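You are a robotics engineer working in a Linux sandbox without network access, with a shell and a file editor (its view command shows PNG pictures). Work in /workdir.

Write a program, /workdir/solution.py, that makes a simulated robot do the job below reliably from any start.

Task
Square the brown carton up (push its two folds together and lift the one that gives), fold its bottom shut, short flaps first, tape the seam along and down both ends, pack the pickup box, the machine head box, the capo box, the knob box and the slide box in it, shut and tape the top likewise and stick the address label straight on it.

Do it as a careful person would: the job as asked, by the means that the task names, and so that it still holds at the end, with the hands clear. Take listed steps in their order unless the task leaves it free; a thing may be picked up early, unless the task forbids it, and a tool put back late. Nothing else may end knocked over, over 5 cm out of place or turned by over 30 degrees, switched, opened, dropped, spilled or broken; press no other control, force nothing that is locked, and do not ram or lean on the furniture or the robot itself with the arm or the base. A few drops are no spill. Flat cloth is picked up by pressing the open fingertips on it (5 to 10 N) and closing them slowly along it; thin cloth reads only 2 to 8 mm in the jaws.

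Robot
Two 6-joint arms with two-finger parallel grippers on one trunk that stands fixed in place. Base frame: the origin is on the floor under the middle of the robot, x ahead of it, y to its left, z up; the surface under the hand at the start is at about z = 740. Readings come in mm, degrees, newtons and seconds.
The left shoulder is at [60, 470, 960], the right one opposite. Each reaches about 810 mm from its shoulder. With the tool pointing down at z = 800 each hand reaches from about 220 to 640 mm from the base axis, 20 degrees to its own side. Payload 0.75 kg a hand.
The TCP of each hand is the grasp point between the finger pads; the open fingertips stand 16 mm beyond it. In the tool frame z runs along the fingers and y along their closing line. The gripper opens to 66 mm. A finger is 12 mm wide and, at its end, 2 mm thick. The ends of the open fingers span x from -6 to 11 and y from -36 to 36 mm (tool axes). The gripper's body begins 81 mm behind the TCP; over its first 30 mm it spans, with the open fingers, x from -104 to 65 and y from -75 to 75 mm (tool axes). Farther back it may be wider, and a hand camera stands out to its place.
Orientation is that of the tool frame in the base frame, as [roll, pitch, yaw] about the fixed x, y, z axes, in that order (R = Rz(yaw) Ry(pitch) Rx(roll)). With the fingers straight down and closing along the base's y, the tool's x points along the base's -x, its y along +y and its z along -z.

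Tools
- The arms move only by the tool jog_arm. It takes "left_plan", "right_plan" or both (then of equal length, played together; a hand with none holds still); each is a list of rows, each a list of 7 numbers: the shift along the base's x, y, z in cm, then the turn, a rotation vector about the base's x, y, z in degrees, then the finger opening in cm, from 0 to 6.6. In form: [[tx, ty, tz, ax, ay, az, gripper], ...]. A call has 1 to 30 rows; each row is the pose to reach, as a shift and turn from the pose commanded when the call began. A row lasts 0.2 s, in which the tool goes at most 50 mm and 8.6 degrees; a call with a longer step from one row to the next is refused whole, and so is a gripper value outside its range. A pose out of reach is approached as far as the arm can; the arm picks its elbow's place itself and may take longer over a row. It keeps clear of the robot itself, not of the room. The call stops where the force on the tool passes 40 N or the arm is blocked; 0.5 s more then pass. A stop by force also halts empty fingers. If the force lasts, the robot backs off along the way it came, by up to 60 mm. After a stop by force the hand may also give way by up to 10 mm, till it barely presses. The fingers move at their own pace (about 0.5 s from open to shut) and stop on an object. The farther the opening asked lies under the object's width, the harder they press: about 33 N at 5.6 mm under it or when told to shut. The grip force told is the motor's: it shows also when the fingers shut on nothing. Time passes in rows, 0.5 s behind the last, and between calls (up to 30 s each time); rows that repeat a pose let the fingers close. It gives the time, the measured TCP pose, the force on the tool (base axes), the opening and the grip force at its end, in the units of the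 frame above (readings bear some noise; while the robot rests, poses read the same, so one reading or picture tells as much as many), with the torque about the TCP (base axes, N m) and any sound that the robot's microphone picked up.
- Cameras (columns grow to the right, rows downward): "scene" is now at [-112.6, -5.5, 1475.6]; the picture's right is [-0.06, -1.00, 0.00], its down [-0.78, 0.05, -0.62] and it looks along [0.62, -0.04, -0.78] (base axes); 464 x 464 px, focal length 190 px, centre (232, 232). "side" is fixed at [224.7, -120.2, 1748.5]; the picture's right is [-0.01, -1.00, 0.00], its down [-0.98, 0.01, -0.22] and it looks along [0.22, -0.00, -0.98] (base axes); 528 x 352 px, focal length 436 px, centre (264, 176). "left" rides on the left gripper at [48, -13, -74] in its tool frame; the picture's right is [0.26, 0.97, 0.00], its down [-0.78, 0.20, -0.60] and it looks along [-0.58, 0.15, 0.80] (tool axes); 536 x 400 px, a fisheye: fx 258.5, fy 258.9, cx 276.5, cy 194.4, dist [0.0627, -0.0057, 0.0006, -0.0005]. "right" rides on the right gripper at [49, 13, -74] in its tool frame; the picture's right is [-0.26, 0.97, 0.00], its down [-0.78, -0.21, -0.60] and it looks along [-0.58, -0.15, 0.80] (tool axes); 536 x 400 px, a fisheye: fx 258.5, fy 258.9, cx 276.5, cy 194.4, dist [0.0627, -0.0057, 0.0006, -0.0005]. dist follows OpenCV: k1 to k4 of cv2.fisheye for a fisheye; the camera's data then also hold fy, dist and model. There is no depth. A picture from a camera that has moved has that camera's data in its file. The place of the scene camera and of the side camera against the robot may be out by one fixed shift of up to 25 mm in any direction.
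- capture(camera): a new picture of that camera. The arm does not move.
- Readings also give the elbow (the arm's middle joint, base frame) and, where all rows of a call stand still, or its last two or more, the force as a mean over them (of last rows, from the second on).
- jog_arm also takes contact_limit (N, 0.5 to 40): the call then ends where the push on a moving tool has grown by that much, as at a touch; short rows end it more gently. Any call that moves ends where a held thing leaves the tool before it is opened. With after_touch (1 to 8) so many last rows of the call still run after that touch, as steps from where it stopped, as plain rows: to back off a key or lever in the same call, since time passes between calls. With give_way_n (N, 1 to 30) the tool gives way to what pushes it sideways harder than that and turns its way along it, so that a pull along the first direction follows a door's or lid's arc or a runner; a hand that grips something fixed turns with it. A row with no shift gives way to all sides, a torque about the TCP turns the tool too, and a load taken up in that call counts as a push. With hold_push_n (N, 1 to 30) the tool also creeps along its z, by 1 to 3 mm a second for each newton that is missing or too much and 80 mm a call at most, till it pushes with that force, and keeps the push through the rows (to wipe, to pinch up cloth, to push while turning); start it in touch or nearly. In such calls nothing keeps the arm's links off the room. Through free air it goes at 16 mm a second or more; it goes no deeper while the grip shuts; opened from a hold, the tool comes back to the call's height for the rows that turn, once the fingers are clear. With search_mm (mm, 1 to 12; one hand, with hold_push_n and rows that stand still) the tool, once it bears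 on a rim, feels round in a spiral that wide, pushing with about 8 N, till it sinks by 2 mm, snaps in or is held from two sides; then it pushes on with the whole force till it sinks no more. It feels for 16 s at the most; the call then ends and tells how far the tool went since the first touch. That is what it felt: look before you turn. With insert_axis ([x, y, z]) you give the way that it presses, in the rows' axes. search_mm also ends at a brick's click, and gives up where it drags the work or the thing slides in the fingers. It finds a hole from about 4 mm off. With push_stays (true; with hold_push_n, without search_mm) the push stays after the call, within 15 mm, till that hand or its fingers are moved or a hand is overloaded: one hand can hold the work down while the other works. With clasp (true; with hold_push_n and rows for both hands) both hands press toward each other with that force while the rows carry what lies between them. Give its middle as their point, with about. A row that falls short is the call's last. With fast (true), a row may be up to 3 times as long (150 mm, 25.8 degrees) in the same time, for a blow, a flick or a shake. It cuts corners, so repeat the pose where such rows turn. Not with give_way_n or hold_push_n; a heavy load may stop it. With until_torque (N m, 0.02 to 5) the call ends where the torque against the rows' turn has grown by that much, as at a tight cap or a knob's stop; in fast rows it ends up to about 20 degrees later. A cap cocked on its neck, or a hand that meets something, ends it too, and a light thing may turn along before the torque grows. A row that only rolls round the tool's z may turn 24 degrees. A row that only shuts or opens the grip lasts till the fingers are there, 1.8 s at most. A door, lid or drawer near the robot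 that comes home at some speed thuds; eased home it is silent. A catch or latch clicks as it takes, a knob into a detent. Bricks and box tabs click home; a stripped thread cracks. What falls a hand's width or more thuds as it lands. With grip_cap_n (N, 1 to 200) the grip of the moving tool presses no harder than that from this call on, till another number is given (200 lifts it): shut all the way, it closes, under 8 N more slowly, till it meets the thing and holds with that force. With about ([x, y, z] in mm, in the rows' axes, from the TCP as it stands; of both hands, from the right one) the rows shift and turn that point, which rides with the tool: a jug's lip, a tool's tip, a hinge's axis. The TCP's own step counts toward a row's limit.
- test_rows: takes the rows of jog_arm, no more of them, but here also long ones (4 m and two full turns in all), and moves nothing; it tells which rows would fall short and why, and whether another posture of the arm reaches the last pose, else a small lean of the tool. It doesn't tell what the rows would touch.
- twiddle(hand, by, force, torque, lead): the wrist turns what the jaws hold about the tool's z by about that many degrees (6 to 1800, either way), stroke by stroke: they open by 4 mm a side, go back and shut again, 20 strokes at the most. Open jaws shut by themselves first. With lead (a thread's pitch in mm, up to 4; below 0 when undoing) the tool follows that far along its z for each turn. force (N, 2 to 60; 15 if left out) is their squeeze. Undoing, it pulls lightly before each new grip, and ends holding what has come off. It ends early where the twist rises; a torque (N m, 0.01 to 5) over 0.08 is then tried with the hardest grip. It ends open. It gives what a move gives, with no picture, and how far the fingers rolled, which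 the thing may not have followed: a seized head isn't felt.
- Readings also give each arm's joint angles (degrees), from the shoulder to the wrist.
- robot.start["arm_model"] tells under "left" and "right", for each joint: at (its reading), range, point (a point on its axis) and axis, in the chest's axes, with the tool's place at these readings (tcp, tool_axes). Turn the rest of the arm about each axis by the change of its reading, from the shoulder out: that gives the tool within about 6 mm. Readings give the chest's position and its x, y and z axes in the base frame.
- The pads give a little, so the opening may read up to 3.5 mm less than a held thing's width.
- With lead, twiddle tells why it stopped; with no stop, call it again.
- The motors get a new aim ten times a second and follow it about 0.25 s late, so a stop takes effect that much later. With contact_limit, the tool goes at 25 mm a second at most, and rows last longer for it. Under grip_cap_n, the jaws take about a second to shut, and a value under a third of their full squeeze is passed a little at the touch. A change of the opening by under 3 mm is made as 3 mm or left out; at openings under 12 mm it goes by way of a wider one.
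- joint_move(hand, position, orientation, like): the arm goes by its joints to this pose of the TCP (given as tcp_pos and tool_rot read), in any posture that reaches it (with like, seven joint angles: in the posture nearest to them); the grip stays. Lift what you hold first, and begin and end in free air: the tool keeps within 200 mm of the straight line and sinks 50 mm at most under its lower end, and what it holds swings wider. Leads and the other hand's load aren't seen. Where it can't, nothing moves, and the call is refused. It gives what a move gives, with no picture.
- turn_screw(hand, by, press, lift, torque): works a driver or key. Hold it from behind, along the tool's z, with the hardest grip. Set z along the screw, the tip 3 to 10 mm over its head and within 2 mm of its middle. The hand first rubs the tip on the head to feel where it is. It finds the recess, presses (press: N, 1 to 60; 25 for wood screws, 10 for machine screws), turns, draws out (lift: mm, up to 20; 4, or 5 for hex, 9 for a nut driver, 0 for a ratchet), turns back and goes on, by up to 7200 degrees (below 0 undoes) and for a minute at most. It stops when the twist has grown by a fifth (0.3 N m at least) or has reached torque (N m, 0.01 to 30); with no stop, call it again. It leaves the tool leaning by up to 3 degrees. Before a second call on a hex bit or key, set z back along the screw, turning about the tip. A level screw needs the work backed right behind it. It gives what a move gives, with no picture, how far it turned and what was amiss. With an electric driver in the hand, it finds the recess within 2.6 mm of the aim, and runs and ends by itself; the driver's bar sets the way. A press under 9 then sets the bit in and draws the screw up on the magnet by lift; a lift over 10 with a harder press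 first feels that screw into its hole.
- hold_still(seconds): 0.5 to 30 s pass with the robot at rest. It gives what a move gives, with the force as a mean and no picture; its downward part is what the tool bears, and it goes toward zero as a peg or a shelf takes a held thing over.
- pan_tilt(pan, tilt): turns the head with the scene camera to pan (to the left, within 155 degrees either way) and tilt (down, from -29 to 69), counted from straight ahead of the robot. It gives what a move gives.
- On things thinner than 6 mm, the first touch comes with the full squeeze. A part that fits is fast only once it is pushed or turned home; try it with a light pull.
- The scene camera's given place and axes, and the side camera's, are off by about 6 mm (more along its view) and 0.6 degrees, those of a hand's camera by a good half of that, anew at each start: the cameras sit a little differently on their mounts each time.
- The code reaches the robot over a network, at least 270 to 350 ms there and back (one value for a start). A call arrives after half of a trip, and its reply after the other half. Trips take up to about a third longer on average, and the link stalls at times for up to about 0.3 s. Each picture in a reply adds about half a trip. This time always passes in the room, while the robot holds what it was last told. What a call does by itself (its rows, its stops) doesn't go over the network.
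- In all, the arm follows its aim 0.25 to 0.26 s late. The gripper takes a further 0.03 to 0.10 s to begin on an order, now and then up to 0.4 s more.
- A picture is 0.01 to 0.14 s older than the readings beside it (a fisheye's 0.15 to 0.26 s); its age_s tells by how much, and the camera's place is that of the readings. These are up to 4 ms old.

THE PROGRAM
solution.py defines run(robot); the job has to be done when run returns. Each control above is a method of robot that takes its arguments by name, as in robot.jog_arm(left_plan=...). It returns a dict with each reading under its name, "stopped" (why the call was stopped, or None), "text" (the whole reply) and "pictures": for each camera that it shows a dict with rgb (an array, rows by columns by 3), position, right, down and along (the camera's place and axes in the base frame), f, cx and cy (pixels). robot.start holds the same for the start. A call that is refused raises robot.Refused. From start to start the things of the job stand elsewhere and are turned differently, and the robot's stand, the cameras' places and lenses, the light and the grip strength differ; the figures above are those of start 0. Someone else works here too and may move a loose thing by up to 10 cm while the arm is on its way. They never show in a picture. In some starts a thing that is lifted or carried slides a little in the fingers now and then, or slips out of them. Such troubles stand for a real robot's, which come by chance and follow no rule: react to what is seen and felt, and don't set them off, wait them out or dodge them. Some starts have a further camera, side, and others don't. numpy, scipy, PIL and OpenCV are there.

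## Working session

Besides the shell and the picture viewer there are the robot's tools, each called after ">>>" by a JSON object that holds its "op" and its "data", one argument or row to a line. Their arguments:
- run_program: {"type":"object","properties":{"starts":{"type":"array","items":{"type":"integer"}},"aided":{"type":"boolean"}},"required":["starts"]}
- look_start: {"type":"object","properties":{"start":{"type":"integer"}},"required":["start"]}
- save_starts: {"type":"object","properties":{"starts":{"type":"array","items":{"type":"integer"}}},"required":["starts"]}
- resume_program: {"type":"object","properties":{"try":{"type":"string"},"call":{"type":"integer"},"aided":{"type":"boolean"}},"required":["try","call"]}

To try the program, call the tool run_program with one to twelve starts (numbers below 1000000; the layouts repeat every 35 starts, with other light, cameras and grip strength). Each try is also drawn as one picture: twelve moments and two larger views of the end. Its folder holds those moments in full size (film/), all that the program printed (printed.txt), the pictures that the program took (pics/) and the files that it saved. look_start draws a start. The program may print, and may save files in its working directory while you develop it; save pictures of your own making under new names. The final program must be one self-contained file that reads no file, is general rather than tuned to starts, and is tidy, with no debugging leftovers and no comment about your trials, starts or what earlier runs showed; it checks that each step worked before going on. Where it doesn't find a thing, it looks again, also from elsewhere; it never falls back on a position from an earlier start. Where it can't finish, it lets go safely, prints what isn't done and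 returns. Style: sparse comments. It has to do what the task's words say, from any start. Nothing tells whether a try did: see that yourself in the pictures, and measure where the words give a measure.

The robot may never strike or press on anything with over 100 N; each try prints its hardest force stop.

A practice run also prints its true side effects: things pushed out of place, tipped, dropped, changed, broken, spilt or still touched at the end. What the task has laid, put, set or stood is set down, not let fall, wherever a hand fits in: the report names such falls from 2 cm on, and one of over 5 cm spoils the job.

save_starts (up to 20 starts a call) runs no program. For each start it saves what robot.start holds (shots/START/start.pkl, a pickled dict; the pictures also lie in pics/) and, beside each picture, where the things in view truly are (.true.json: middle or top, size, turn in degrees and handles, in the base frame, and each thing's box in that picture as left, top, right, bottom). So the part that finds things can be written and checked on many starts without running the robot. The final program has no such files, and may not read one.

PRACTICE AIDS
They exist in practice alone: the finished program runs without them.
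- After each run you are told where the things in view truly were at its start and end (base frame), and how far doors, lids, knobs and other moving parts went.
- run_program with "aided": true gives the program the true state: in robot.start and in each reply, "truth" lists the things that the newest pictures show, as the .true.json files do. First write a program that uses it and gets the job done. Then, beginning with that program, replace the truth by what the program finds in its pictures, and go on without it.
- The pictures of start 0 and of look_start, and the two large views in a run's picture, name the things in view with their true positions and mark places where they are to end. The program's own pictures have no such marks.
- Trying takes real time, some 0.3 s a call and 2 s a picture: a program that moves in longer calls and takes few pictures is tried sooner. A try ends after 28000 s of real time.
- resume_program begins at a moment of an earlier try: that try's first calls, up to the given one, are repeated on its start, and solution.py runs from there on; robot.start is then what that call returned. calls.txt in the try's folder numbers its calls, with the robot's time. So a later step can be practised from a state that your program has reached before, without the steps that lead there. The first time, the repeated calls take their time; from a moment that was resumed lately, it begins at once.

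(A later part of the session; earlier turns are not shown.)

```bash
cd /workdir; cat dev/eyes.py
```

```text
# ---------------------------------------------------------------- finding the things

CARTON_VOTES, FINGER_VOTES = votes([BROWN], (BARE, PALE)), votes([DARK, HIDDEN], range(DARK))
LABEL_VOTES, GUN_VOTES = votes([PALE], (BARE, DARK, BROWN, ORANGE)), votes([RED, ORANGE])
BOX_KINDS = dict(zip(BOXES, (DARK, RED, BLUE, YELLOW, GREEN)))
# The looks of things: their parts as (faces, votes).
FLAT = [(Carton(Pose((-WIDE, 0, 0)), skew=2).skin(), CARTON_VOTES)]
GUN = [(np.vstack([drum(ROLL, 53.6, 49), cuboid((129, 20, 30)) + V(-90, -18, -1)]), GUN_VOTES)]
HELD_GUN = [(np.vstack([GUN[0][0], place(107, -13, 0, -61.3) @ cuboid((106, 1, 48)), drum(ROLLER, 11, 48)]),
             votes([RED, ORANGE, BROWN], (BARE, PALE)))]
STICKER = [(cuboid(LABEL)[:1], LABEL_VOTES)]
DISPENSER = STICKER + [(cuboid(FEEDER) + V(26, 0, -FEEDER[2] / 2), votes([DARK]))]
FINGERTIP = np.array([(-1.5, 0, 16), (8.7, 0.2, 16), (14.8, 15.5, -16), (-12.2, 2.7, -16)])
GRID = np.dstack(np.meshgrid(np.arange(150.0, 900, 5), np.arange(-950.0, 700, 5), [0.0], indexing="ij"))
CAMERAS = ("scene", "side", "left", "right")
# How far the cameras' mounts, and the arms' joints and feet, may be off.
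ERRORS = np.r_[[12, 12, 12, .5, .5, .5] * 2, [1.5, 1.5, 1.5, .25, .25, .25] * 2, [.8, .8, .8, 2.5, 2.5, 2.5, 4, 4, 4] * 2]


def slid(pose, x):
    return pose @ place(x[0], x[1], 0, x[2])


def posed(pose, parts):
    return [(pose @ faces, vote) for faces, vote in parts]


def box_looks(name, size, behind=(BARE,)):
    return [(cuboid(size), votes([BOX_KINDS[name]], behind))]


def both_fingers(points, opening):
    return np.array([(points + EY * opening / 2) * V(1, side, 1) for side in (1, -1)])


def cells(points):
    return (points[..., 1::-1] - GRID[0, 0, 1::-1]) / 5


def charted(chart, points):
    return sample(chart.astype(np.uint8), cells(points)) > 0


def patch(points):
    """The convex part of the map that some points span."""
    return cv2.fillPoly(np.zeros(GRID.shape[:2], np.uint8), [cv2.convexHull(np.round(cells(points)).astype(np.int32))], 1) > 0


def tally(views, vote, z):
    """A map of the table: the mean vote of the views on each point at a height."""
    total, count = 0.0, 0.5
    for view in views:
        kind = sample(view.kind + 1, view.project(GRID + EZ * z))
        total = total + np.r_[0, vote][kind]
        count = count + ((kind > 0) & (kind != HIDDEN + 1))
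    return total / count


def empty(views, points):
    """Which points some view looks through to the bare table."""
    bare = lambda view: cv2.erode((view.kind == BARE).astype(np.uint8), np.ones((3, 3)))
    return sum(sample(bare(view), view.project(points)) for view in views) > len(views) // 12


def peaks(chart, size, among):
    """The places on a map that stand out as blobs of a size, the clearest first."""
    chart = ndimage.gaussian_filter(chart, size / 25) - ndimage.gaussian_filter(np.maximum(chart, 0), size / 7)
    tops = among & (chart == ndimage.maximum_filter(chart, int(size / 8)))
    return GRID[tops][np.argsort(-chart[tops])]


class Match:
    """Where a thing was found, and how much of its outline the pictures bear out and belie."""

    def __init__(self, thing, met, missed):
        self.thing, self.met, self.missed = thing, met, missed
        self.score, self.share = met - missed, met / (met + missed + 1)


def best(matches):
    return max(matches, key=lambda match: match.score, default=Match(None, 0, 0))


def locate(parts, guesses, views, reaches=(16, 9, 5, 3, 3)):
    """The best match of a thing that rests on something, from some first guesses."""
    def match(guess, reaches):
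        x, met, missed = fit(lambda x: posed(slid(guess, x), parts), V(25, 25, 15), views, reaches)
        return Match(slid(guess, x), met, missed)
    if len(guesses) > 1:
        cover = lambda guess: sum(view.cover(*part) for view in views for part in posed(guess, parts))
        guesses = sorted(guesses, key=cover, reverse=True)[:max(2, len(guesses) // 3)]
        guesses = [best(match(guess, reaches[:-1]) for guess in guesses).thing]
    return match(guesses[0], reaches)


def in_hand(parts, tool, hold, views, spread):
    """How a held thing has settled between the fingers: the tool in its frame."""
    moved = lambda x: hold @ Pose(x[:3], turn(x[3:])).inv()
    x, met, missed = fit(lambda x: posed(tool @ moved(x).inv(), parts), spread, views, (16, 12, 9, 5, 3, 3))
    return Match(moved(x), met, missed)


def printed(box, size, views):
    """Whether a box's top shows white print on black, as no shadow does."""
    top = box @ (np.array([list(product(np.linspace(-0.4, 0.4, 20), np.linspace(-0.4, 0.4, 10), [0.5]))]) * size)
    shares = (np.bincount(sample(view.kind + 1, view.project(top))[0], minlength=11)[1:] / 200 for view in views)
    return any(share[PALE] > 0.08 and share[DARK:].sum() > 0.3 and share[PALE:].sum() > 0.85 for share in shares)


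def varied(carton, x):
    return Carton(slid(carton.frame, x), carton.standing, np.clip(carton.skew + x[3], 1, 130), carton.flaps + x[4:], carton.floored)


def leeway(carton):
    """How far the carton's place, skew and flaps may differ from what is expected."""
    return V(20, 20, 8, 1e-3 if carton.floored else 5, *[12 if carton.skew > 60 else 1e-3] * 4)


def match_carton(carton, views):
    x, met, missed = fit(lambda x: [(varied(carton, x).skin(), CARTON_VOTES)], leeway(carton), views, (16, 10, 6, 4, 3, 3))
    return Match(varied(carton, x), met, missed)


def brown_covered(carton, views):
    skin = carton.skin()
    return sum(view.cover(skin, CARTON_VOTES) / (np.count_nonzero(view.kind == BROWN) + 3000) for view in views)


def grope_for_carton(carton, views):
    """A first guess at a carton that is far from what was expected."""
    merit = lambda x: brown_covered(varied(carton, x), views) - np.abs(x).sum() / 5000
    x, steps = np.zeros(8), np.diag([30, 30, 8, 12, 15, 15, 15, 15])
    for span in (4, 4, 3, 2):
        for k in range(8):
            if leeway(varied(carton, x))[k] > 1:
                tries = [x + steps[k] * n for n in range(-2 * span, 2 * span + 1) if k > 2 or abs(n) <= span]
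                x = max((y for y in tries if np.all(np.abs(carton.flaps + y[4:] - 30) < 75)), key=merit, default=x)
        steps = steps * 0.7
    return varied(carton, x)


class Eyes:
    def __init__(self, rig):
        self.rig, self.room, self.arms = rig, rig.room, {arm.name: arm for arm in rig.arms}
        pictures = rig.robot.start["pictures"]
        self.tints = {name: table_tint(picture["rgb"]) for name, picture in pictures.items()}
        self.fixed = [name for name in CAMERAS[:2] if name in pictures]
        self.lens = {name: arm.raw.inv() @ V(*pictures[name]["position"]) for name, arm in self.arms.items()}
        self.mounts, self.errors = {name: Pose() for name in CAMERAS}, np.zeros(len(ERRORS))
        self.nominal = dict(self.mounts)
        self.boxes, self.sizes = {}, dict(BOXES)
        self.carton = self.last_seen = self.label = self.gun = self.top = self.free = None
        self.aside = np.zeros(3)

    # -- cameras

    def see(self, *names):
        views = []
        for name in names or (*self.fixed, *self.arms):
            view = View(name, self.rig.robot.capture(camera=name)["pictures"][name], self.tints[name])
            fingers, arm = (), self.arms.get(name)
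            if arm:
                view.q, view.opening, view.tool = arm.q_now, arm.width, arm.raw
                fingers = arm.now @ both_fingers(FINGER, arm.width)
            self.seat(view)
            view.hide(np.vstack([other.balls(other.q_now)[:11 if other is arm else None] for other in self.rig.arms]), fingers)
            if self.top is not None:
                self.hide_floor(view)
            views.append(view)
        return views

    def hide_floor(self, view):
        ground = view.ground()
        view.kind[(view.kind == BROWN) & (ground[..., 0] < 420) & ~charted(self.top, ground)] = HIDDEN

    def seat(self, view):
        view.pose = view.given @ self.mounts[view.name]
        if view.name in self.arms:
            arm = self.arms[view.name]
            view.pose = arm.true(view.q) @ arm.fk(view.q).inv() @ view.pose

    def facing(self, arm, eye, target, roll):
        """The tool pose that puts a hand's camera at a point, with the target clear of the fingers."""
        sight = Pose(self.lens[arm.name], axes(V(-0.3, 0.08 * arm.side, 0.95), x=EX))
        return Pose(eye, axes(target - eye, x=-EZ) @ Rz(roll)) @ sight.inv()

    def aim(self, arm, target, eyes):
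        rolls = (0, 30, -30, 60, -60, 90, -90, 135, -135, 180)
        self.rig.begin(arm, [[[self.facing(arm, eye, target, roll)]] for eye in eyes for roll in rolls], 66)

    def stand_back(self, *arms):
        for arm in arms or self.rig.arms:
            eye = (V(340, 240, 1090) if arm.side > 0 else V(330, -560, 1130)) + self.aside
            if np.linalg.norm(arm.aim @ self.lens[arm.name] - eye) > 45 or arm.grip < 66:
                self.aim(arm, WORK.p + EZ * 90, [eye, eye + V(-30, 30 * arm.side, 20)])

    def lost(self, name):
        """The next look will be from elsewhere."""
        self.aside = Rz(self.rig.dice.uniform(0, 360)) @ V(70, 0, 0)
        return Mishap(f"the {name} isn't to be seen")

    # -- the survey

    def survey(self):
        """Find the things, the errors of the arms and cameras, and the free room."""
        self.room.update(low=(Pose((500, 0, 760)), (600, 2000, 200)), tall=(Pose((850, 0, 870)), (440, 2000, 280)))
        self.stand_back()
        for _ in range(3):
            views = self.see()
            self.find_table(views[:len(self.fixed)])
            flat = best(self.search(FLAT, TABLE, 260, views[:len(self.fixed)], range(-120, 60, 30), reaches=(12, 8, 5, 3))).thing
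            for arm in self.rig.arms:
                far = V(470, 170, TABLE) if arm.side > 0 else V(520, -560, TABLE)
                near, between, last = (flat.p + (far - flat.p) * share for share in (0.1, 0.5, 0.9))
                views += self.tour(arm, [near, between if arm.side > 0 else (flat.p + V(450, 100, TABLE)) / 2, last])
                self.stand_back(arm)
            if self.take_stock(views, flat):
                del self.room["low"], self.room["tall"]
                return
        raise Trouble("not all things of the job are to be seen")

    def tour(self, arm, targets):
        """Pictures from a hand in many postures."""
        low, high = (V(200, -40, 990), V(500, 380, 1130)) if arm.side > 0 else (V(200, -620, 990), V(520, -60, 1130))
        other, dice, views = self.rig.other(arm), self.rig.dice, []
        for _ in range(400):
            eye, target = dice.uniform(low, high), targets[len(views) % len(targets)]
            if len(views) < 9 and np.linalg.norm(eye - target) < 480:
                pose = self.facing(arm, eye, target, 100 * len(views) + dice.uniform(-40, 40))
                cost, _, path = self.rig.choose(arm, [[[pose]]], (), other.balls(other.q))
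                if cost < 8:
                    self.rig.travel(arm, path[0], 66)
                    views += self.see(arm.name)
        return views

    def find_table(self, views):
        bare = ndimage.binary_opening(tally(views, votes([BARE], ()), TABLE) > 0.3, iterations=2)
        patches = ndimage.label(bare)[0]
        large = bare & (np.bincount(patches.ravel())[patches] > 300)
        if not large.any():
            raise Trouble("the table isn't to be seen")
        self.top = patch(GRID[large])

    def search(self, parts, z, size, views, yaws, anchor=np.zeros(3), among=True, count=1, reaches=(16, 9, 5, 3, 3)):
        """Matches of a thing all over the table. Its first part has a blob of some size at the anchor."""
        spots = peaks(tally(views, parts[0][1], z + anchor[2]), size, self.top & among)[:count]
        return [locate(parts, [place(*spot[:2], z, yaw) @ Pose(-anchor * V(1, 1, 0)) for yaw in yaws], views, reaches) for spot in spots]

    def find_mount(self, views):
        """Where a hand's camera sits against its fingertips."""
        views = [copy(view) for view in views]

        def model(x):
            for view in views:
                view.pose = view.tool.inv() @ view.given @ Pose(x[:3], turn(x[3:]))
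            return [(both_fingers(FINGERTIP, views[0].opening), FINGER_VOTES)]
        x = fit(model, V(5, 5, 5, .15, .15, .15), views, (9, 5, 3, 2, 1))[0]
        return Pose(x[:3], turn(x[3:]))

    def calibrate(self, views, things, reaches):
        """Fit the errors of the cameras and arms together with the places of some things, each a (pose, parts)."""
        def model(x):
            for name, k in zip(CAMERAS, range(0, 24, 6)):
                self.mounts[name] = self.nominal[name] @ Pose(x[k:k + 3], turn(x[k + 3:k + 6]))
            for arm, k in zip(self.rig.arms, (24, 33)):
                arm.offset, arm.shift = x[k:k + 6], x[k + 6:k + 9]
            for view in views:
                self.seat(view)
            return sum((posed(slid(pose, x[42 + 3 * k:]), parts) for k, (pose, parts) in enumerate(things)), [])
        x, met, missed = fit(model, np.r_[ERRORS, [20, 20, 5] * len(things)], views, reaches,
                             np.r_[self.errors, [0, 0, 0] * len(things)])
        self.errors = x[:42]
        return Match([slid(thing[0], x[42 + 3 * k:]) for k, thing in enumerate(things)], met, missed)

    def take_stock(self, views, flat):
        for name in self.arms:
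            self.nominal[name] = self.find_mount([view for view in views if view.name == name][::2])
        for attempt in range(6):
            self.errors = ERRORS * self.rig.dice.normal(size=len(ERRORS)) * min(attempt, 0.8)
            match = self.calibrate(views, [(flat, FLAT)], (70, 50, 35, 20, 12, 8, 4))
            if match.share > 0.87:
                break
        else:
            return False
        flat, = match.thing
        self.find_table(views)
        self.carton = self.last_seen = Carton(flat @ Pose((-WIDE, 0, 0)), skew=2)
        self.expect()
        found = [self.search_gun(views), self.search_label(views)]
        if min(match.share for match in found) < 0.5:
            return False
        self.put_gun(found[0].thing)
        self.put_label(found[1].thing)
        found += [self.search_box(name, BOXES[name], views) for name in BOXES]
        if min(match.share for match in found) < 0.5:
            return False
        looks = [FLAT, GUN, STICKER] + [box_looks(name, size) for name, size in BOXES.items()]
        whole = self.calibrate(views, list(zip([flat] + [match.thing for match in found], looks)), (10, 5, 3, 3))
        flat, gun, label, *boxes = whole.thing
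        self.expect(frame=flat @ Pose((-WIDE, 0, 0)))
        self.put_gun(gun)
        self.put_label(label)
        for name, box in zip(BOXES, boxes):
            self.put_box(name, box)
        log('stock', round(whole.share, 2), [(round(m.met), round(m.missed)) for m in found])
        if whole.share > 0.75:
            self.map_clutter(views)
        return whole.share > 0.75

    def map_clutter(self, views):
        """All that isn't seen to be empty, and is none of the job's things, is to be kept off."""
        top = ndimage.binary_erosion(self.top, iterations=3)
        self.free = top & (empty(views, GRID + EZ * TABLE) | self.under(("carton", "gun", "feeder", *BOXES), 24))
        solid, points = ndimage.binary_opening(top & ~self.free)[::2, ::2], [np.zeros((1, 3))]
        for height in range(5, 280, 10):
            level = GRID[::2, ::2] + EZ * (TABLE + height)
            solid = solid & ~empty(views, level)
            points.append(level[ndimage.binary_opening(solid, np.ones((2, 2)))])
        self.room.clutter = cKDTree(np.vstack(points))

    def under(self, names, margin):
        """The part of the map that some of the room's blocks stand on."""
        return np.any([np.all(np.abs(pose.inv() @ GRID)[..., :2] < np.divide(size, 2)[:2] + margin, axis=2)
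                       for name, (pose, size) in self.room.items() if name.startswith(names)], axis=0)

    def besides(self, *names):
        region = ndimage.binary_erosion(self.top, iterations=3) if self.free is None else ndimage.binary_dilation(self.free, iterations=4)
        return region & ~self.under(names, 5)

    # -- the gun and the label

    def put_gun(self, gun):
        self.gun = gun
        self.room.update({"gun": (gun @ Pose(ROLL), (108, 108, 58)), "gun handle": (gun @ Pose((0, -35, 0)), (310, 58, 40))})

    def search_gun(self, views):
        return best(self.search(GUN, TABLE + 29, 110, views, range(0, 360, 30), ROLL + EZ * 20, self.besides("feeder"), 3))

    def look_at_gun(self):
        views = self.see(*self.fixed, "right")
        match = locate(GUN, [self.gun], views)
        if match.share < 0.7:
            match = best([match, self.search_gun(views)])
        check('gun', match)
        if match.share < 0.55:
            raise self.lost("tape gun")
        self.put_gun(match.thing)
        return self.gun

    def gun_in_hand(self, arm, hold, views=None):
        views = views or self.see()
        slipped = lambda angle: in_hand(HELD_GUN, arm.now, hold @ Pose(R=Ry(angle)), views, V(6, 2, 6, 2.5, 8, 2.5))
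        match = slipped(0)
        if match.share < 0.6:
            match = best([match, *map(slipped, (-20, 20, -40, 40, -60, 60))])
        check('gun', Match(arm.now @ match.thing.inv(), match.met, match.missed), hold.gap(match.thing))
        return match.thing if match.share > 0.5 else hold

    def put_label(self, label):
        self.label = label
        self.room["feeder"] = (label @ Pose((14, 0, -37)), (142, 120, 76))

    def search_label(self, views):
        match = best(self.search(DISPENSER, TABLE + FEEDER[2], 90, views, range(-90, 91, 30), among=self.besides("gun"), count=6))
        return locate(STICKER, [match.thing], views, (5, 3, 3)) if match.thing else match

    def look_at_label(self):
        views = self.see()
        match = locate(STICKER, [self.label], views)
        if match.share < 0.6:
            match = best([match, self.search_label(views)])
        check('label', match)
        if match.share < 0.5:
            raise self.lost("label")
        self.put_label(match.thing)
        return self.label

    def label_on_feeder(self):
        match = locate(STICKER, [self.label], self.see(), (5, 3, 3))
        check('label', match, 0)
        return match.share > 0.6 and match.met > 15

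    def label_on_carton(self, spot):
        match = locate(STICKER, [spot], self.see())
        check('label', match, (spot.inv() @ match.thing).p, (spot.inv() @ match.thing).yaw)
        return match.share > 0.5

    # -- the boxes

    def put_box(self, name, box):
        self.boxes[name] = place(*box.p[:2], TABLE + self.sizes[name][2] / 2, box.yaw)
        self.room[name] = (self.boxes[name], self.sizes[name])

    def search_box(self, name, size, views, among=True):
        dark = BOX_KINDS[name] == DARK
        among = among & self.besides("feeder", "gun", *(other for other in self.boxes if dark and other != name))
        matches = self.search(box_looks(name, size), TABLE + size[2] / 2, BOXES[name][0], views, range(0, 180, 30),
                              EZ * size[2] / 4, among, 20 if dark else 3)
        return best(match for match in matches if not dark or printed(match.thing, size, views) or match.share > 0.9)

    def find_box(self, name, views, reach=0):
        """Whether a box is where it was, or else within some reach of that place on any of its sides."""
        size, last = self.sizes[name], self.boxes[name]
        match = locate(box_looks(name, size), [last], views)
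        doubtful = match.missed > 0.4 * match.met + 3
        for order in ([0, 1, 2], [0, 2, 1], [1, 2, 0]) if doubtful and reach else ():
            other = self.search_box(name, BOXES[name][order], views, np.linalg.norm((GRID - last.p)[..., :2], axis=2) < reach)
            if other.share > 0.6 and other.score > max(4, 1.15 * match.score):
                match, size = other, BOXES[name][order]
        check(name, match, size)
        if doubtful and not reach:
            return False
        if match.share > 0.55 and match.met > 4:
            self.sizes[name] = size
            self.put_box(name, match.thing)
        return match.share > 0.55 or match.missed < 3

    def look_at_boxes(self, views=None):
        views = views or self.see()
        for name in [name for name in reversed(BOXES) if name in self.boxes and not self.find_box(name, views)]:
            views = self.hunt(name)
            if not any(self.find_box(name, views, reach) for reach in (160, np.inf)):
                raise self.lost(name)

    def hunt(self, name):
        """Pictures from both sides of the place where a box was."""
        target, views = self.boxes[name].p, []
        self.stand_back()
        for arm in self.rig.arms:
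            eyes = [target + unit(arm.shoulder - target) * V(far, far, 0) + self.aside + EZ * 330 for far in (100, 180, 260, 340)]
            with suppress(Mishap):
                self.aim(arm, target, eyes)
                views += self.see(arm.name)
            self.stand_back(arm)
        return views + self.see()

    def look_at_box(self, name, arm):
        return self.boxes[name] if self.find_box(name, self.see(*self.fixed, arm.name), 160) else None

    def box_in_hand(self, name, arm, hold):
        match = in_hand(box_looks(name, self.sizes[name], (BARE, BROWN)), arm.now, hold, self.see(*self.fixed, arm.name),
                        V(8, 1, 8, 1.5, 8, 1.5))
        check(name, Match(arm.now @ match.thing.inv(), match.met, match.missed), hold.gap(match.thing))
        return match.thing if match.share > 0.7 and match.met > 12 else hold

    # -- the carton

    def expect(self, **state):
        self.carton = self.carton.but(**state)
        self.room["carton"] = self.carton.block()

    def look_at_carton(self, views=None):
        views = views or self.see()
        match = match_carton(self.carton, views)
        for guess in (self.carton, self.last_seen):
            if match.share < 0.9:
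                other = match_carton(grope_for_carton(guess, views), views)
                gain = brown_covered(other.thing, views) - brown_covered(match.thing, views)
                log('    alt', round(gain, 3), round(other.share, 2), round(match.share, 2))
                match = other if gain > 0.015 and other.share > match.share - 0.03 else match
        check('carton', match, views)
        if match.share < 0.6:
            raise self.lost("carton")
        self.carton = self.last_seen = match.thing
        self.expect()
        return self.carton

    def seam_taped(self):
        """Whether the flaps lie shut with tape along the seam, and whether tape shows on both end walls."""
        views = self.see()
        carton = self.look_at_carton(views)
        strips = [(EZ, [(x + dx, y, 2) for dx in range(-20, 21, 5) for y in (-12, 12)]) for x in (-95, -45, 0, 45, 95)]
        strips += [(EX * end, [(end * (LONG + 2), y, z) for y in range(-14, 15, 4) for z in (-15, -20, -25)]) for end in (1, -1)]

        def shown(normal, points):
            points = carton.frame @ np.array(points, float)
            return max((np.mean(sample(view.kind, view.project(points[None])) == ORANGE) for view in views
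                        if unit(view.pose.p - points[0]) @ carton.frame.R @ normal > 0.25), default=1)
        shares = [shown(*strip) for strip in strips]
        log('TAPE', np.round(shares, 2).tolist(), carton.flaps)
        return carton.flaps[2:].min() > 75 and min(shares[:5]) > 0.3, min(shares[5:]) > 0.4
```

```bash
cd /workdir; cat dev/aid.py dev/stub.py dev/x1.py dev/main.py dev/tidy.py dev/rp.py dev/pic.py dev/da.sh dev/dry.py dev/dbg.py
```

```text
import pickle
np.set_printoptions(precision=1,suppress=True,linewidth=200)
def truth(r): return {t['name']:t for t in r.get('truth',[])}
def cstate(r):
    T=truth(r); s=''
    c=T.get('brown carton')
    if c: s+=f"C{[int(x) for x in c['centre']]} yaw{c['yaw']:.0f} tilt{c['tilt']} "
    for n,t in sorted(T.items()):
        if 'now' in t and 'carton' in n: s+=''.join(w[0] for w in n.split()[2:])+f"={t['now']:g} "
    return s
def log(*a):
    with open('log.txt','a') as f: print(*a,file=f)
def show(rig,tag,*arms):
    log(f"{tag} t{rig.reply['clock']:.0f}",*[f"{a.name[0]}{a.now.p} e{a.now.p-a.aim.p} F{a.force} w{a.width}" for a in arms],'|',cstate(rig.reply), *[l for l in rig.reply['text'].split('\n') if 'sound' in l or 'heard' in l])
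def snap(rig,*cams):
    for c in cams: r=rig.robot.capture(camera=c)
    return r
def goto(rig,goals,grip=None):
    for a,p in goals.items():
        q=a.ik(p,a.q)
        if q is None: raise Trouble(f'{a.name} no ik {p.p}')
        rig.travel(a,q,grip)
CAMT={'left':Pose(V(48,-13,-74),axes(V(-0.58,0.15,0.80),x=V(0.26,0.97,0))),'right':Pose(V(49,13,-74),axes(V(-0.58,-0.15,0.80),x=V(-0.26,0.97,0)))}
def look(h,target,along,dist,up):
    return Pose(target-unit(along)*dist,axes(along,y=np.asarray(up,float)))@CAMT[h].inv()
import io, base64
class Counted:
    T={}; last=0; R=None; LINES=set(); first=0
    def __init__(s,robot,n=0): s._r=robot; s.n=n; s.start=robot.start; s.Refused=robot.Refused
    def __getattr__(s,k):
        f=getattr(s._r,k)
        def g(**kw):
            s.n+=1; Counted.last=s.n; r=f(**kw)
            for l in r['text'].split('\n'):
                key=re.sub(r'[-0-9.]+','',l)
                if key not in Counted.LINES and 'truly' not in l:
                    Counted.LINES.add(key)
                    if s.n>s.first+12: log('TEXT',s.n,l[:300])
            if k!='capture': Counted.T={}; Counted.R={q:v for q,v in r.items() if q.startswith(('left','right'))}
            else:
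                Counted.T.update(truth(r))
                with open('looks.pkl','ab') as o: pickle.dump((s.n,kw['camera'],Counted.R,r.get('truth')),o)
            return r
        return g
def checkpoint(name,obj,robot):
    class P(pickle.Pickler):
        def persistent_id(s,o):
            if o is robot: return 'robot'
            if isinstance(o,type) and globals().get(o.__name__) is o and o.__module__==Pose.__module__: return o.__name__
            if isinstance(o,np.ndarray) and o.dtype==np.uint8 and o.size>200000: return 'none'
    with open(f'ck_{name}.pkl','wb') as f:
        pickle.dump(robot.n,f); P(f).dump(obj)
    log('CHECKPOINT',name,robot.n)
def restore(robot):
    class U(pickle.Unpickler):
        def persistent_load(s,k): return robot if k=='robot' else None if k=='none' else globals()[k]
    got=[]
    for c in CKPT if isinstance(CKPT,list) else [CKPT]:
        f=io.BytesIO(base64.b64decode(c)); got.append((pickle.load(f),U(f).load()))
    robot.n,o=min(got,key=lambda g:abs(g[1].rig.reply['clock']-robot.start.get('clock',0)))
    Counted.first=robot.n
    return o
def cal20(rig):
    L,R=rig.arms
    L.offset,L.shift=V(0.31,0.33,-0.47,-1.32,-0.31,-1.17),V(-3.56,-1.61,-0.31)
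    R.offset,R.shift=V(0.95,-0.05,0.29,-3.31,1.71,2.29),V(6.71,3.86,0.81)
def view(arm,target,along,dist,zmin=800,avoid=()):
    """feasible pose whose camera sits at target-along*dist and looks roughly at target"""
    best=None
    for extra in (0,40,80,120,160,220):
      for roll in range(-180,180,20):
        for ax in (0,15,30,-15):
          for ay in (0,20,-20):
            P=look(arm.name,target,along,dist+extra,EZ if abs(unit(along)[2])<0.95 else EX)
            C=P@CAMT[arm.name]; C=C@Pose((0,0,0),Rz(roll)@Rx(-ax)@Ry(ay)); P=C@CAMT[arm.name].inv()
            pts=P@np.array([[0,36,16],[0,-36,16],[65,0,-62],[-104,0,-100],[-104,0,-150],[0,75,-81],[0,-75,-81],[0,0,-200.]])
            if pts[:,2].min()<zmin: continue
            q=arm.ik(P,arm.q)
            if q is None or np.any(q<Q_LOW+5) or np.any(q>Q_HIGH-5): continue
            if any(clearance(arm.balls(q),b)<10 for b in avoid): continue
            cost=extra*0.5+abs(roll)*0.2+abs(ax)+abs(ay)+np.abs(q-arm.q).max()*0.1
            if best is None or cost<best[0]: best=(cost,P)
      if best: return best[1]
    raise Trouble('no view')
def start_for(arm,poses):
    ok=[q for q in arm.postures(poses[0]) if arm.follow(dense(poses),q) is not None]
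    return min(ok,key=lambda q:np.abs(q-arm.q).max(),default=None)
DRY=False
def why(rig,arm,poses,ignore=()):
    poses=dense(poses)
    if not arm.postures(poses[0]): print('no posture; wrist dist',np.linalg.norm(poses[0].p-poses[0].R[:,2]*HAND-arm.shoulder))
    for first in arm.postures(poses[0]):
        path=arm.follow(poses,first)
        if path is None: print('cannot follow from',first); continue
        Q=np.array(path); gaps={}
        for n in rig.room:
            if n in ignore: continue
            g=gauge([rig.room[n]]); gaps[n]=round(min(g(arm.balls(q)).min() for q in path))
        o=rig.other(arm); gaps['arm']=round(min(clearance(arm.balls(q),o.balls(o.q)) for q in path))
        print(Q[0],Q[-1],'slack',round(min((Q-Q_LOW).min(),(Q_HIGH-Q).min())),'jerk',round(np.abs(np.diff(Q,axis=0)).max(initial=0)),{k:g for k,g in gaps.items() if g<25})
def explain(rig,arm,plans,ignore=(),beside=None):
    out=[]
    for plan in plans:
        poses=dense(sum(plan,[])); rs=[]
        for first in arm.postures(poses[0]):
            path=arm.follow(poses,first)
            if path is None:
                k=next(i for i in range(len(poses)) if arm.follow(poses[:i+1],first) is None); rs.append((-50,f'follow{k}/{len(poses)}'+('far' if np.linalg.norm(poses[k].p-poses[k].R[:,2]*HAND-arm.shoulder)>603 else ''))); continue
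            Q=np.array(path); B=[arm.balls(q) for q in path]; A=np.vstack(B); g={n:gauge([b])(A).min() for n,b in rig.room.items() if not n.startswith(ignore)}
            g['clutter']=(rig.room.clutter.query(A[:,:3])[0]-A[:,3]).min(); g['elbow']=min(map(arm.elbow_room,B)); S=np.minimum(Q-Q_LOW,Q_HIGH-Q).min(0); g[f'q{S.argmin()}']=S.min()-8; g['jerk']=21-np.abs(np.diff(Q,axis=0)).max(initial=0)
            if beside is not None: g['arm']=clearance(A,beside)+10
            k=min(g,key=g.get); rs.append((g[k],f'{k}{g[k]:.0f}'))
        out.append(max(rs,default=(-99,'far' if np.linalg.norm(poses[0].p-poses[0].R[:,2]*HAND-arm.shoulder)>603 else 'limits')))
    return ' '.join(dict.fromkeys(s for _,s in sorted(out,reverse=True)))[:200]
def note(job,tag,*arms,roller=False):
    rig=job.rig; F=job.carton.frame; x=''
    if roller: x=f"roller{F.inv()@(job.right.now@job.hold.inv()@ROLLER)} {job.heard().count('rip')}rip {'snap'*job.heard().count('snap')}"
    log(f"{tag} #{rig.robot.n}",*[f"{a.name[0]} e{F.R.T@(a.now.p-a.aim.p)} F{F.R.T@a.force} w{a.width:.0f}" for a in arms],x,'|',re.sub(r' (bw|rw)=[-0-9.]*','',cstate(rig.reply)))
def check(name,m,*more):
    T=Counted.T; s=f"  see {name} #{Counted.last} {m.met:.0f}/{m.missed:.0f}"; p=m.thing
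    if name=='carton':
        g=lambda n: T.get('brown carton '+n,{}).get('now'); fl=('left','right','back','front') if p.floored and p.standing else ('left','right','front','back'); t=T.get('brown carton inside')
        s+=f" {p.frame.p} {p.frame.yaw:.0f} {'S' if p.standing else 'L'} skew {p.skew:.0f}({g('left wall')}) flaps {np.round(p.flaps)}({[g(n+(' top flap' if p.floored else ' bottom flap')) for n in fl]})"
        if t:
            G=place(*t['top'][:2],TABLE,t['yaw']); fr=G@Pose((82*cosd(p.skew),0,0)) if p.standing else G@Pose((0,-44 if p.floored else 44,0))
            s+=f" err{(p.frame.p-fr.p)[:2]} {wrap(p.frame.yaw-fr.yaw):.1f}"
    elif p is not None:
        k,o,per={'gun':('red tape gun',0,360),'label':('address label',90,360)}.get(name,(name,0,180)); t=T.get(k)
        s+=f" {p.p} {p.yaw:.0f}"+(f" err{p.p-t['centre']} {wrap(p.yaw-t['yaw']-o,per):.1f}" if t else '')+' '+' '.join(str(np.round(a,1)) for a in more)
    log(s)
class Blind(Eyes):
    def see(s,*n): return []
    def survey(s):
        T=truth(s.rig.robot.start); s.top=GRID[...,0]>245; s.free=(GRID[...,0]>262)&(GRID[...,0]<680)&(GRID[...,1]<560); pts=[]
        for n,t in T.items():
            if n in BOXES: s.put_box(n,place(*t['centre'],t['yaw']))
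        t=T['address label']; s.put_label(place(*t['centre'],t['yaw']+90)); t=T.get('red tape gun',dict(centre=(540,-560,769),yaw=5)); s.put_gun(place(*t['centre'],t['yaw']))
        t=T['brown carton inside']; s.carton=Carton(place(*t['top'][:2],TABLE,t['yaw'])@Pose((0,44,0)),skew=2); s.expect()
        P=s.rig.robot.start.get('clutter')
        if P is not None: s.room.clutter=cKDTree(P[0]); s.free=P[1]
    def look_at_gun(s): return s.gun
    def look_at_label(s): return s.label
    def label_on_feeder(s): return False
    def label_on_carton(s,p): return True
    def seam_taped(s): return True,True
    def gun_in_hand(s,arm,hold,v=None): return hold
    def look_at_boxes(s,v=None): pass
    def look_at_box(s,n,arm): return s.boxes[n]
    def box_in_hand(s,n,arm,hold): return hold
    def look_at_carton(s,v=None): s.expect(); return s.carton
FIRST=0
def run(robot):
    global Eyes
    if DRY: Eyes=Blind
    robot=Counted(robot)
    job=restore(robot) if CKPT else Job(robot)
    if DRY: job.eyes.__class__=Blind
    steps=job.steps()
    first=FIRST if FIRST else getattr(job,'next',0)
    for k in range(first,min(len(steps),int(LAST)+(first if LAST[0]=='+' else 1))):
        log('=====',k,steps[k][0],'t',job.rig.reply['clock'],'call',robot.n); 
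        try: job.do(steps[k][1])
        except Trouble as e:
            if DRY: raise
            print('TROUBLE',k,e); return
        job.next=k+1; checkpoint(str(k+1),job,robot)
_move=Rig.move
def move(rig,ways,**kw):
    who=__import__('sys')._getframe(1)
    if who.f_code.co_name=='crease' and kw.get('step')==8:
        job=who.f_locals['self']
        for k,p in enumerate(ways[rig.left]):
            _move(rig,{rig.left:p},**kw)
            if k>2: note(job,f' c{k}',*rig.arms)
        if not DRY: job.eyes.see(); log('pic',rig.robot.n)
        return
    _move(rig,ways,**kw)
    if who.f_code.co_name=='clasp' and not DRY and len(ways)==2 and kw.get('step') in (6,4,8):
        rig.robot.capture(camera='left'); rig.robot.capture(camera='scene'); log('pic',rig.robot.n)
Rig.move=move


def run(robot):
    job = Job(robot)
    steps = job.steps()
    for k, (_, step) in enumerate(steps):
        try:
            job.do(step)
        except Exception as trouble:
            print(f"Stopped: {trouble}. Not done: {', '.join(name for name, _ in steps[k:])}.")
            job.let_go()
            return
    print("The carton is packed, taped and labelled.")
# builds the final program
import re,ast,sys
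s=''.join(open('/workdir/dev/'+f).read() for f in 'head.py core.py things.py sight.py eyes.py plans.py job.py main.py'.split())
s=re.sub(r'^ *(log|note|check)\(.*\n','',s,flags=re.M); s=re.sub(r'^ *if DRY:.*\n','',s,flags=re.M)
s=s.replace(' and not DRY','').replace(' or DRY','').replace('4 if DRY else ','')
open('/workdir/solution.py','w').write(s)
t=ast.parse(s); assert not re.search(r'\b(DRY|HELD|log|note|explain|truth)\(|DRY',s)
names=[n.id for n in ast.walk(t) if isinstance(n,ast.Name) and isinstance(n.ctx,ast.Load)]+[n.attr for n in ast.walk(t) if isinstance(n,ast.Attribute) and isinstance(n.ctx,ast.Load)]
print('unused defs',[n.name for n in ast.walk(t) if isinstance(n,(ast.FunctionDef,ast.ClassDef)) and n.name not in names and not n.name.startswith('__')])
print('unused attrs',{n.attr for n in ast.walk(t) if isinstance(n,ast.Attribute) and isinstance(n.ctx,ast.Store)}-set(names))
for f in [t]+[n for n in ast.walk(t) if isinstance(n,ast.FunctionDef)]:
    L={n.id for n in ast.walk(f) if isinstance(n,ast.Name) and isinstance(n.ctx,ast.Load)}
    S={n.id for n in ast.walk(f) if isinstance(n,ast.Name) and isinstance(n.ctx,ast.Store)}|{n.name for n in ast.walk(f) if isinstance(n,ast.ExceptHandler) and n.name}|{a.arg for a in getattr(getattr(f,'args',None),'args',[])}
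    if S-L-{'_','self'}: print('unused in',getattr(f,'name','module'),S-L-{'_','self'})
print(len(s.split('\n')),'lines, longest',max(map(len,s.split('\n'))))
# offline replay helpers
import sys,glob,pickle,json,runpy,base64,os,numpy as np,cv2
from PIL import Image
os.chdir('/tmp/dry')
G=runpy.run_path('/tmp/dry/solution.py')['run'].__globals__; globals().update(G)
class Replay:
    Refused=Exception
    def __init__(s,name):
        s.run=sorted(glob.glob('/workdir/runs/'+name+'*'))[0]; f=open(s.run+'/looks.pkl','rb'); L=[]
        while True:
            try: L.append(pickle.load(f))
            except EOFError: break
        P=sorted(glob.glob(s.run+'/pics/*.png'),key=lambda p:(int(p.split('/')[-1].split('_')[0]),p)); P=[p for p in P if '/000_' not in p]
        s.L={l[0]:(*l[1:],p) for l,p in zip(L[::-1],P[::-1])}; s.start={}
    def job(s,ck):
        G['CKPT']=base64.b64encode(open(f'{s.run}/ck_{ck}.pkl','rb').read()); s.J=restore(s); return s.J
    def capture(s,camera):
        c,R,T,p=s.L[s.at]; d=json.load(open(p[:-3]+'json')); d['rgb']=np.array(Image.open(p).convert('RGB'))
        return {'pictures':{c:d}}
    def views(s,*ns):
        out=[]; s.T={}
        for n in ns:
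            s.at=n; c,R,T,p=s.L[n]
            if R:
                for a in s.J.rig.arms: a.read(R); a.q=a.q_now
            s.T.update({t['name']:t for t in T or []}); out+=s.J.eyes.see(c)
        return out
    def batch(s,n):
        ns=[n]
        while ns[0]-1 in s.L and s.L[ns[0]-1][0] not in [s.L[k][0] for k in ns]: ns.insert(0,ns[0]-1)
        return s.views(*ns)
PAL=np.array([(60,110,70),(150,110,60),(255,140,0),(220,0,0),(255,255,0),(0,80,255),(0,255,0),(235,235,235),(20,20,20),(120,0,140)],np.uint8)
def draw(views,shapes=(),at=None,half=110,kinds=True,size=400,both=False):
    rows=[]
    for mode in ((0,1) if both else (int(kinds),)):
      ims=[]
      for v in views:
        im=PAL[v.kind] if mode else np.clip(v.colour*np.array([90,110,85]),0,255).astype(np.uint8)
        c=v.project(at) if at is not None else np.array(im.shape[1::-1])/2; h=half*(v.zoom(at) if at is not None else 1); k=size/2/h
        M=np.array([[k,0,size/2-k*c[0]],[0,k,size/2-k*c[1]]]); im=cv2.warpAffine(im,M,(size,size),flags=cv2.INTER_NEAREST if mode else cv2.INTER_CUBIC)
        for faces,col in zip(shapes,[(0,255,255),(255,0,255),(255,255,255)]):
            p,al=edge_points(faces); px=(v.project(p-al/2)-c)*k+size/2; m=np.zeros((size,size),np.uint8)
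            for poly in px.reshape(len(faces),-1,2): cv2.fillPoly(m,[np.round(poly).astype(np.int32)],1)
            cv2.drawContours(im,cv2.findContours(m,cv2.RETR_LIST,cv2.CHAIN_APPROX_NONE)[0],-1,col,1)
        ims.append(im)
      rows.append(np.hstack(ims))
    Image.fromarray(np.vstack(rows)).save('/workdir/v/a.png')
# pic.py run out_scale items(n[:cam])...  -> /workdir/v/a.png ; n = call number of capture
import sys,glob,pickle
from PIL import Image
run=sorted(glob.glob('/workdir/runs/'+sys.argv[1]+'*'))[0]; f=open(run+'/looks.pkl','rb'); L=[]
while True:
    try: L.append(pickle.load(f)[:2])
    except EOFError: break
P=sorted(glob.glob(run+'/pics/*.png'),key=lambda p:(int(p.split('/')[-1].split('_')[0]),p)); P=[p for p in P if not p.split('/')[-1].startswith('000_')]
if __name__=='__main__':
    if len(P)!=len(L): print('counts',len(P),len(L))
    M=dict(zip([l[0] for l in L][::-1],P[::-1])); ims=[]
    for it in sys.argv[2:]:
        n,*crop=it.split(':'); im=Image.open(M[int(n)]).convert('RGB'); print(M[int(n)].split('/')[-1],end=' ')
        if crop: x,y,s=map(int,crop); im=im.crop((x-s,y-s*3//4,x+s,y+s*3//4))
        ims.append(im.resize((480,int(480*im.size[1]/im.size[0])),Image.LANCZOS))
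    c=min(3,len(ims)); h=max(i.size[1] for i in ims); m=Image.new('RGB',(480*c,h*((len(ims)+c-1)//c)))
    for i,im in enumerate(ims): m.paste(im,(i%c*480,i//c*h))
    m.save('/workdir/v/a.png')
#!/bin/bash
# dry-run many layouts, two at a time
cd /workdir/dev; export OMP_NUM_THREADS=1 OPENBLAS_NUM_THREADS=1
echo ${@:-$(seq 0 34)} | tr ' ' '\n' | xargs -P2 -I{} sh -c 'python3 dry.py {} > /tmp/dry/{}.out 2>&1; echo {} $(grep -c relocate /tmp/dry/{}/log.txt) $(grep "^site" /tmp/dry/{}/log.txt | sed "s/site \(.\)[a-z]*/\1/; s/740\. *//; s/\.[0-9]*//g") $(grep "trying again" /tmp/dry/{}.out | sort | uniq -c | cut -c1-90) $(tail -1 /tmp/dry/{}.out | sed "s/<run_path>.//" | cut -c1-100)'
# dry run of solution.py against a kinematic mock: dry.py [start] 
import sys,os,pickle,json,runpy,numpy as np
from scipy.spatial.transform import Rotation
n=int(sys.argv[1]) if len(sys.argv)>1 else 20
D=f'/tmp/dry/{n}'; os.makedirs(D,exist_ok=True); os.chdir(D)
if os.path.exists('log.txt'): os.remove('log.txt')
M=runpy.run_path('/tmp/dry/solution.py'); G=M['run'].__globals__
G['DRY']=True
start=pickle.load(open(f'/workdir/shots/{n}/start.pkl','rb'))
T={}
for c in start['pictures']:
    for t in json.load(open(f'/workdir/shots/{n}/pics/000_{c}.true.json'))['things']: T[t['name']]=t
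g=pickle.load(open('/workdir/dev/guns.pkl','rb'))[n]; T['red tape gun']=dict(name='red tape gun',centre=g[0],yaw=g[1])
start['truth']=list(T.values())
class Refused(Exception): pass
class Mock:
    Refused=Refused
    def __init__(s):
        s.start=start; s.last=dict(start); s.arms={h:G['Arm'](h,start) for h in ('left','right')}
        if G.get('CKPT'):
            o=G['restore'](G['Counted'](s)); rig=getattr(o,'rig',o); s.arms={a.name:a for a in rig.arms}; s.last=dict(rig.reply); s.start=s.last
        for a in s.arms.values(): a.cargo=np.zeros((0,4)); a.offset=np.zeros(6); a.shift=np.zeros(3)
    def out(s):
        r=dict(s.last); r['stopped']=None; r['text']=''; r['pictures']={}; return r
    def set(s,a,pose,near):
        q=a.ik(pose,near)
        if q is None: q=near
        a.way=np.clip(a.way+(q-a.__dict__.get('qc',q))/0.15,-1,1); a.qc=q
        a.sent=pose; a.q=q; q=q-a.lead(q,a.way); p=a.fk(q)
        s.last[a.name+'_joint angles']=np.insert(q,2,0).tolist(); s.last[a.name+'_tcp_pos']=p.p.tolist(); s.last[a.name+'_tool_rot']=Rotation.from_matrix(p.R).as_euler('xyz',degrees=True).tolist()
    def jog_arm(s,left_plan=None,right_plan=None,**kw):
        for h,plan in (('left',left_plan),('right',right_plan)):
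            if plan is None: continue
            a=s.arms[h]; base=a.sent; prev=base; s.last['clock']+=0.2*len(plan)
            for r in plan:
                pose=G['Pose'](base.p+np.array(r[:3])*10,G['turn'](r[3:6])@base.R); d,an=prev.gap(pose)
                if (d>50 or an>8.6) and not kw.get('fast'): raise Refused(f'{h} step {d:.0f} {an:.1f}')
                prev=pose; s.set(a,pose,a.q)
            c=G['clearance'](*[b.balls(b.q) for b in s.arms.values()])
            if c<15: print('arms close',round(c),h,a.fk(a.q).p)
            s.last[h+'_gripper_width']=plan[-1][6]*10 or G.get('HELD',0)
        s.last['clock']+=0.9
        return s.out()
    def joint_move(s,hand,position,orientation,like=None):
        a=s.arms[hand]; s.set(a,G['Pose'](position,Rotation.from_euler('xyz',orientation,degrees=True).as_matrix()),np.array(like)[[0,1,3,4,5,6]] if like else a.q); return s.out()
    def hold_still(s,seconds): return s.out()
    def pan_tilt(s,**k): return s.out()
    def capture(s,camera): return {'pictures':{camera:start['pictures'][camera]},'truth':s.last['truth'],'text':'','stopped':None}
m=Mock(); M['run'](m); print('dry ok, clock',round(m.last['clock']))
# run dry.py n, then on failure exec a snippet with the failing frames' locals
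import sys,traceback
code=sys.argv[2]; sys.argv=sys.argv[:2]; NS={}
try: exec(open('/workdir/dev/dry.py').read(),NS)
except Exception as e:
    L=dict(NS['G']); tb=e.__traceback__
    while tb:
        if 'solution' in tb.tb_frame.f_code.co_filename: L.update(tb.tb_frame.f_locals)
        tb=tb.tb_next
    print('FAILED',e); exec(code,L)
```

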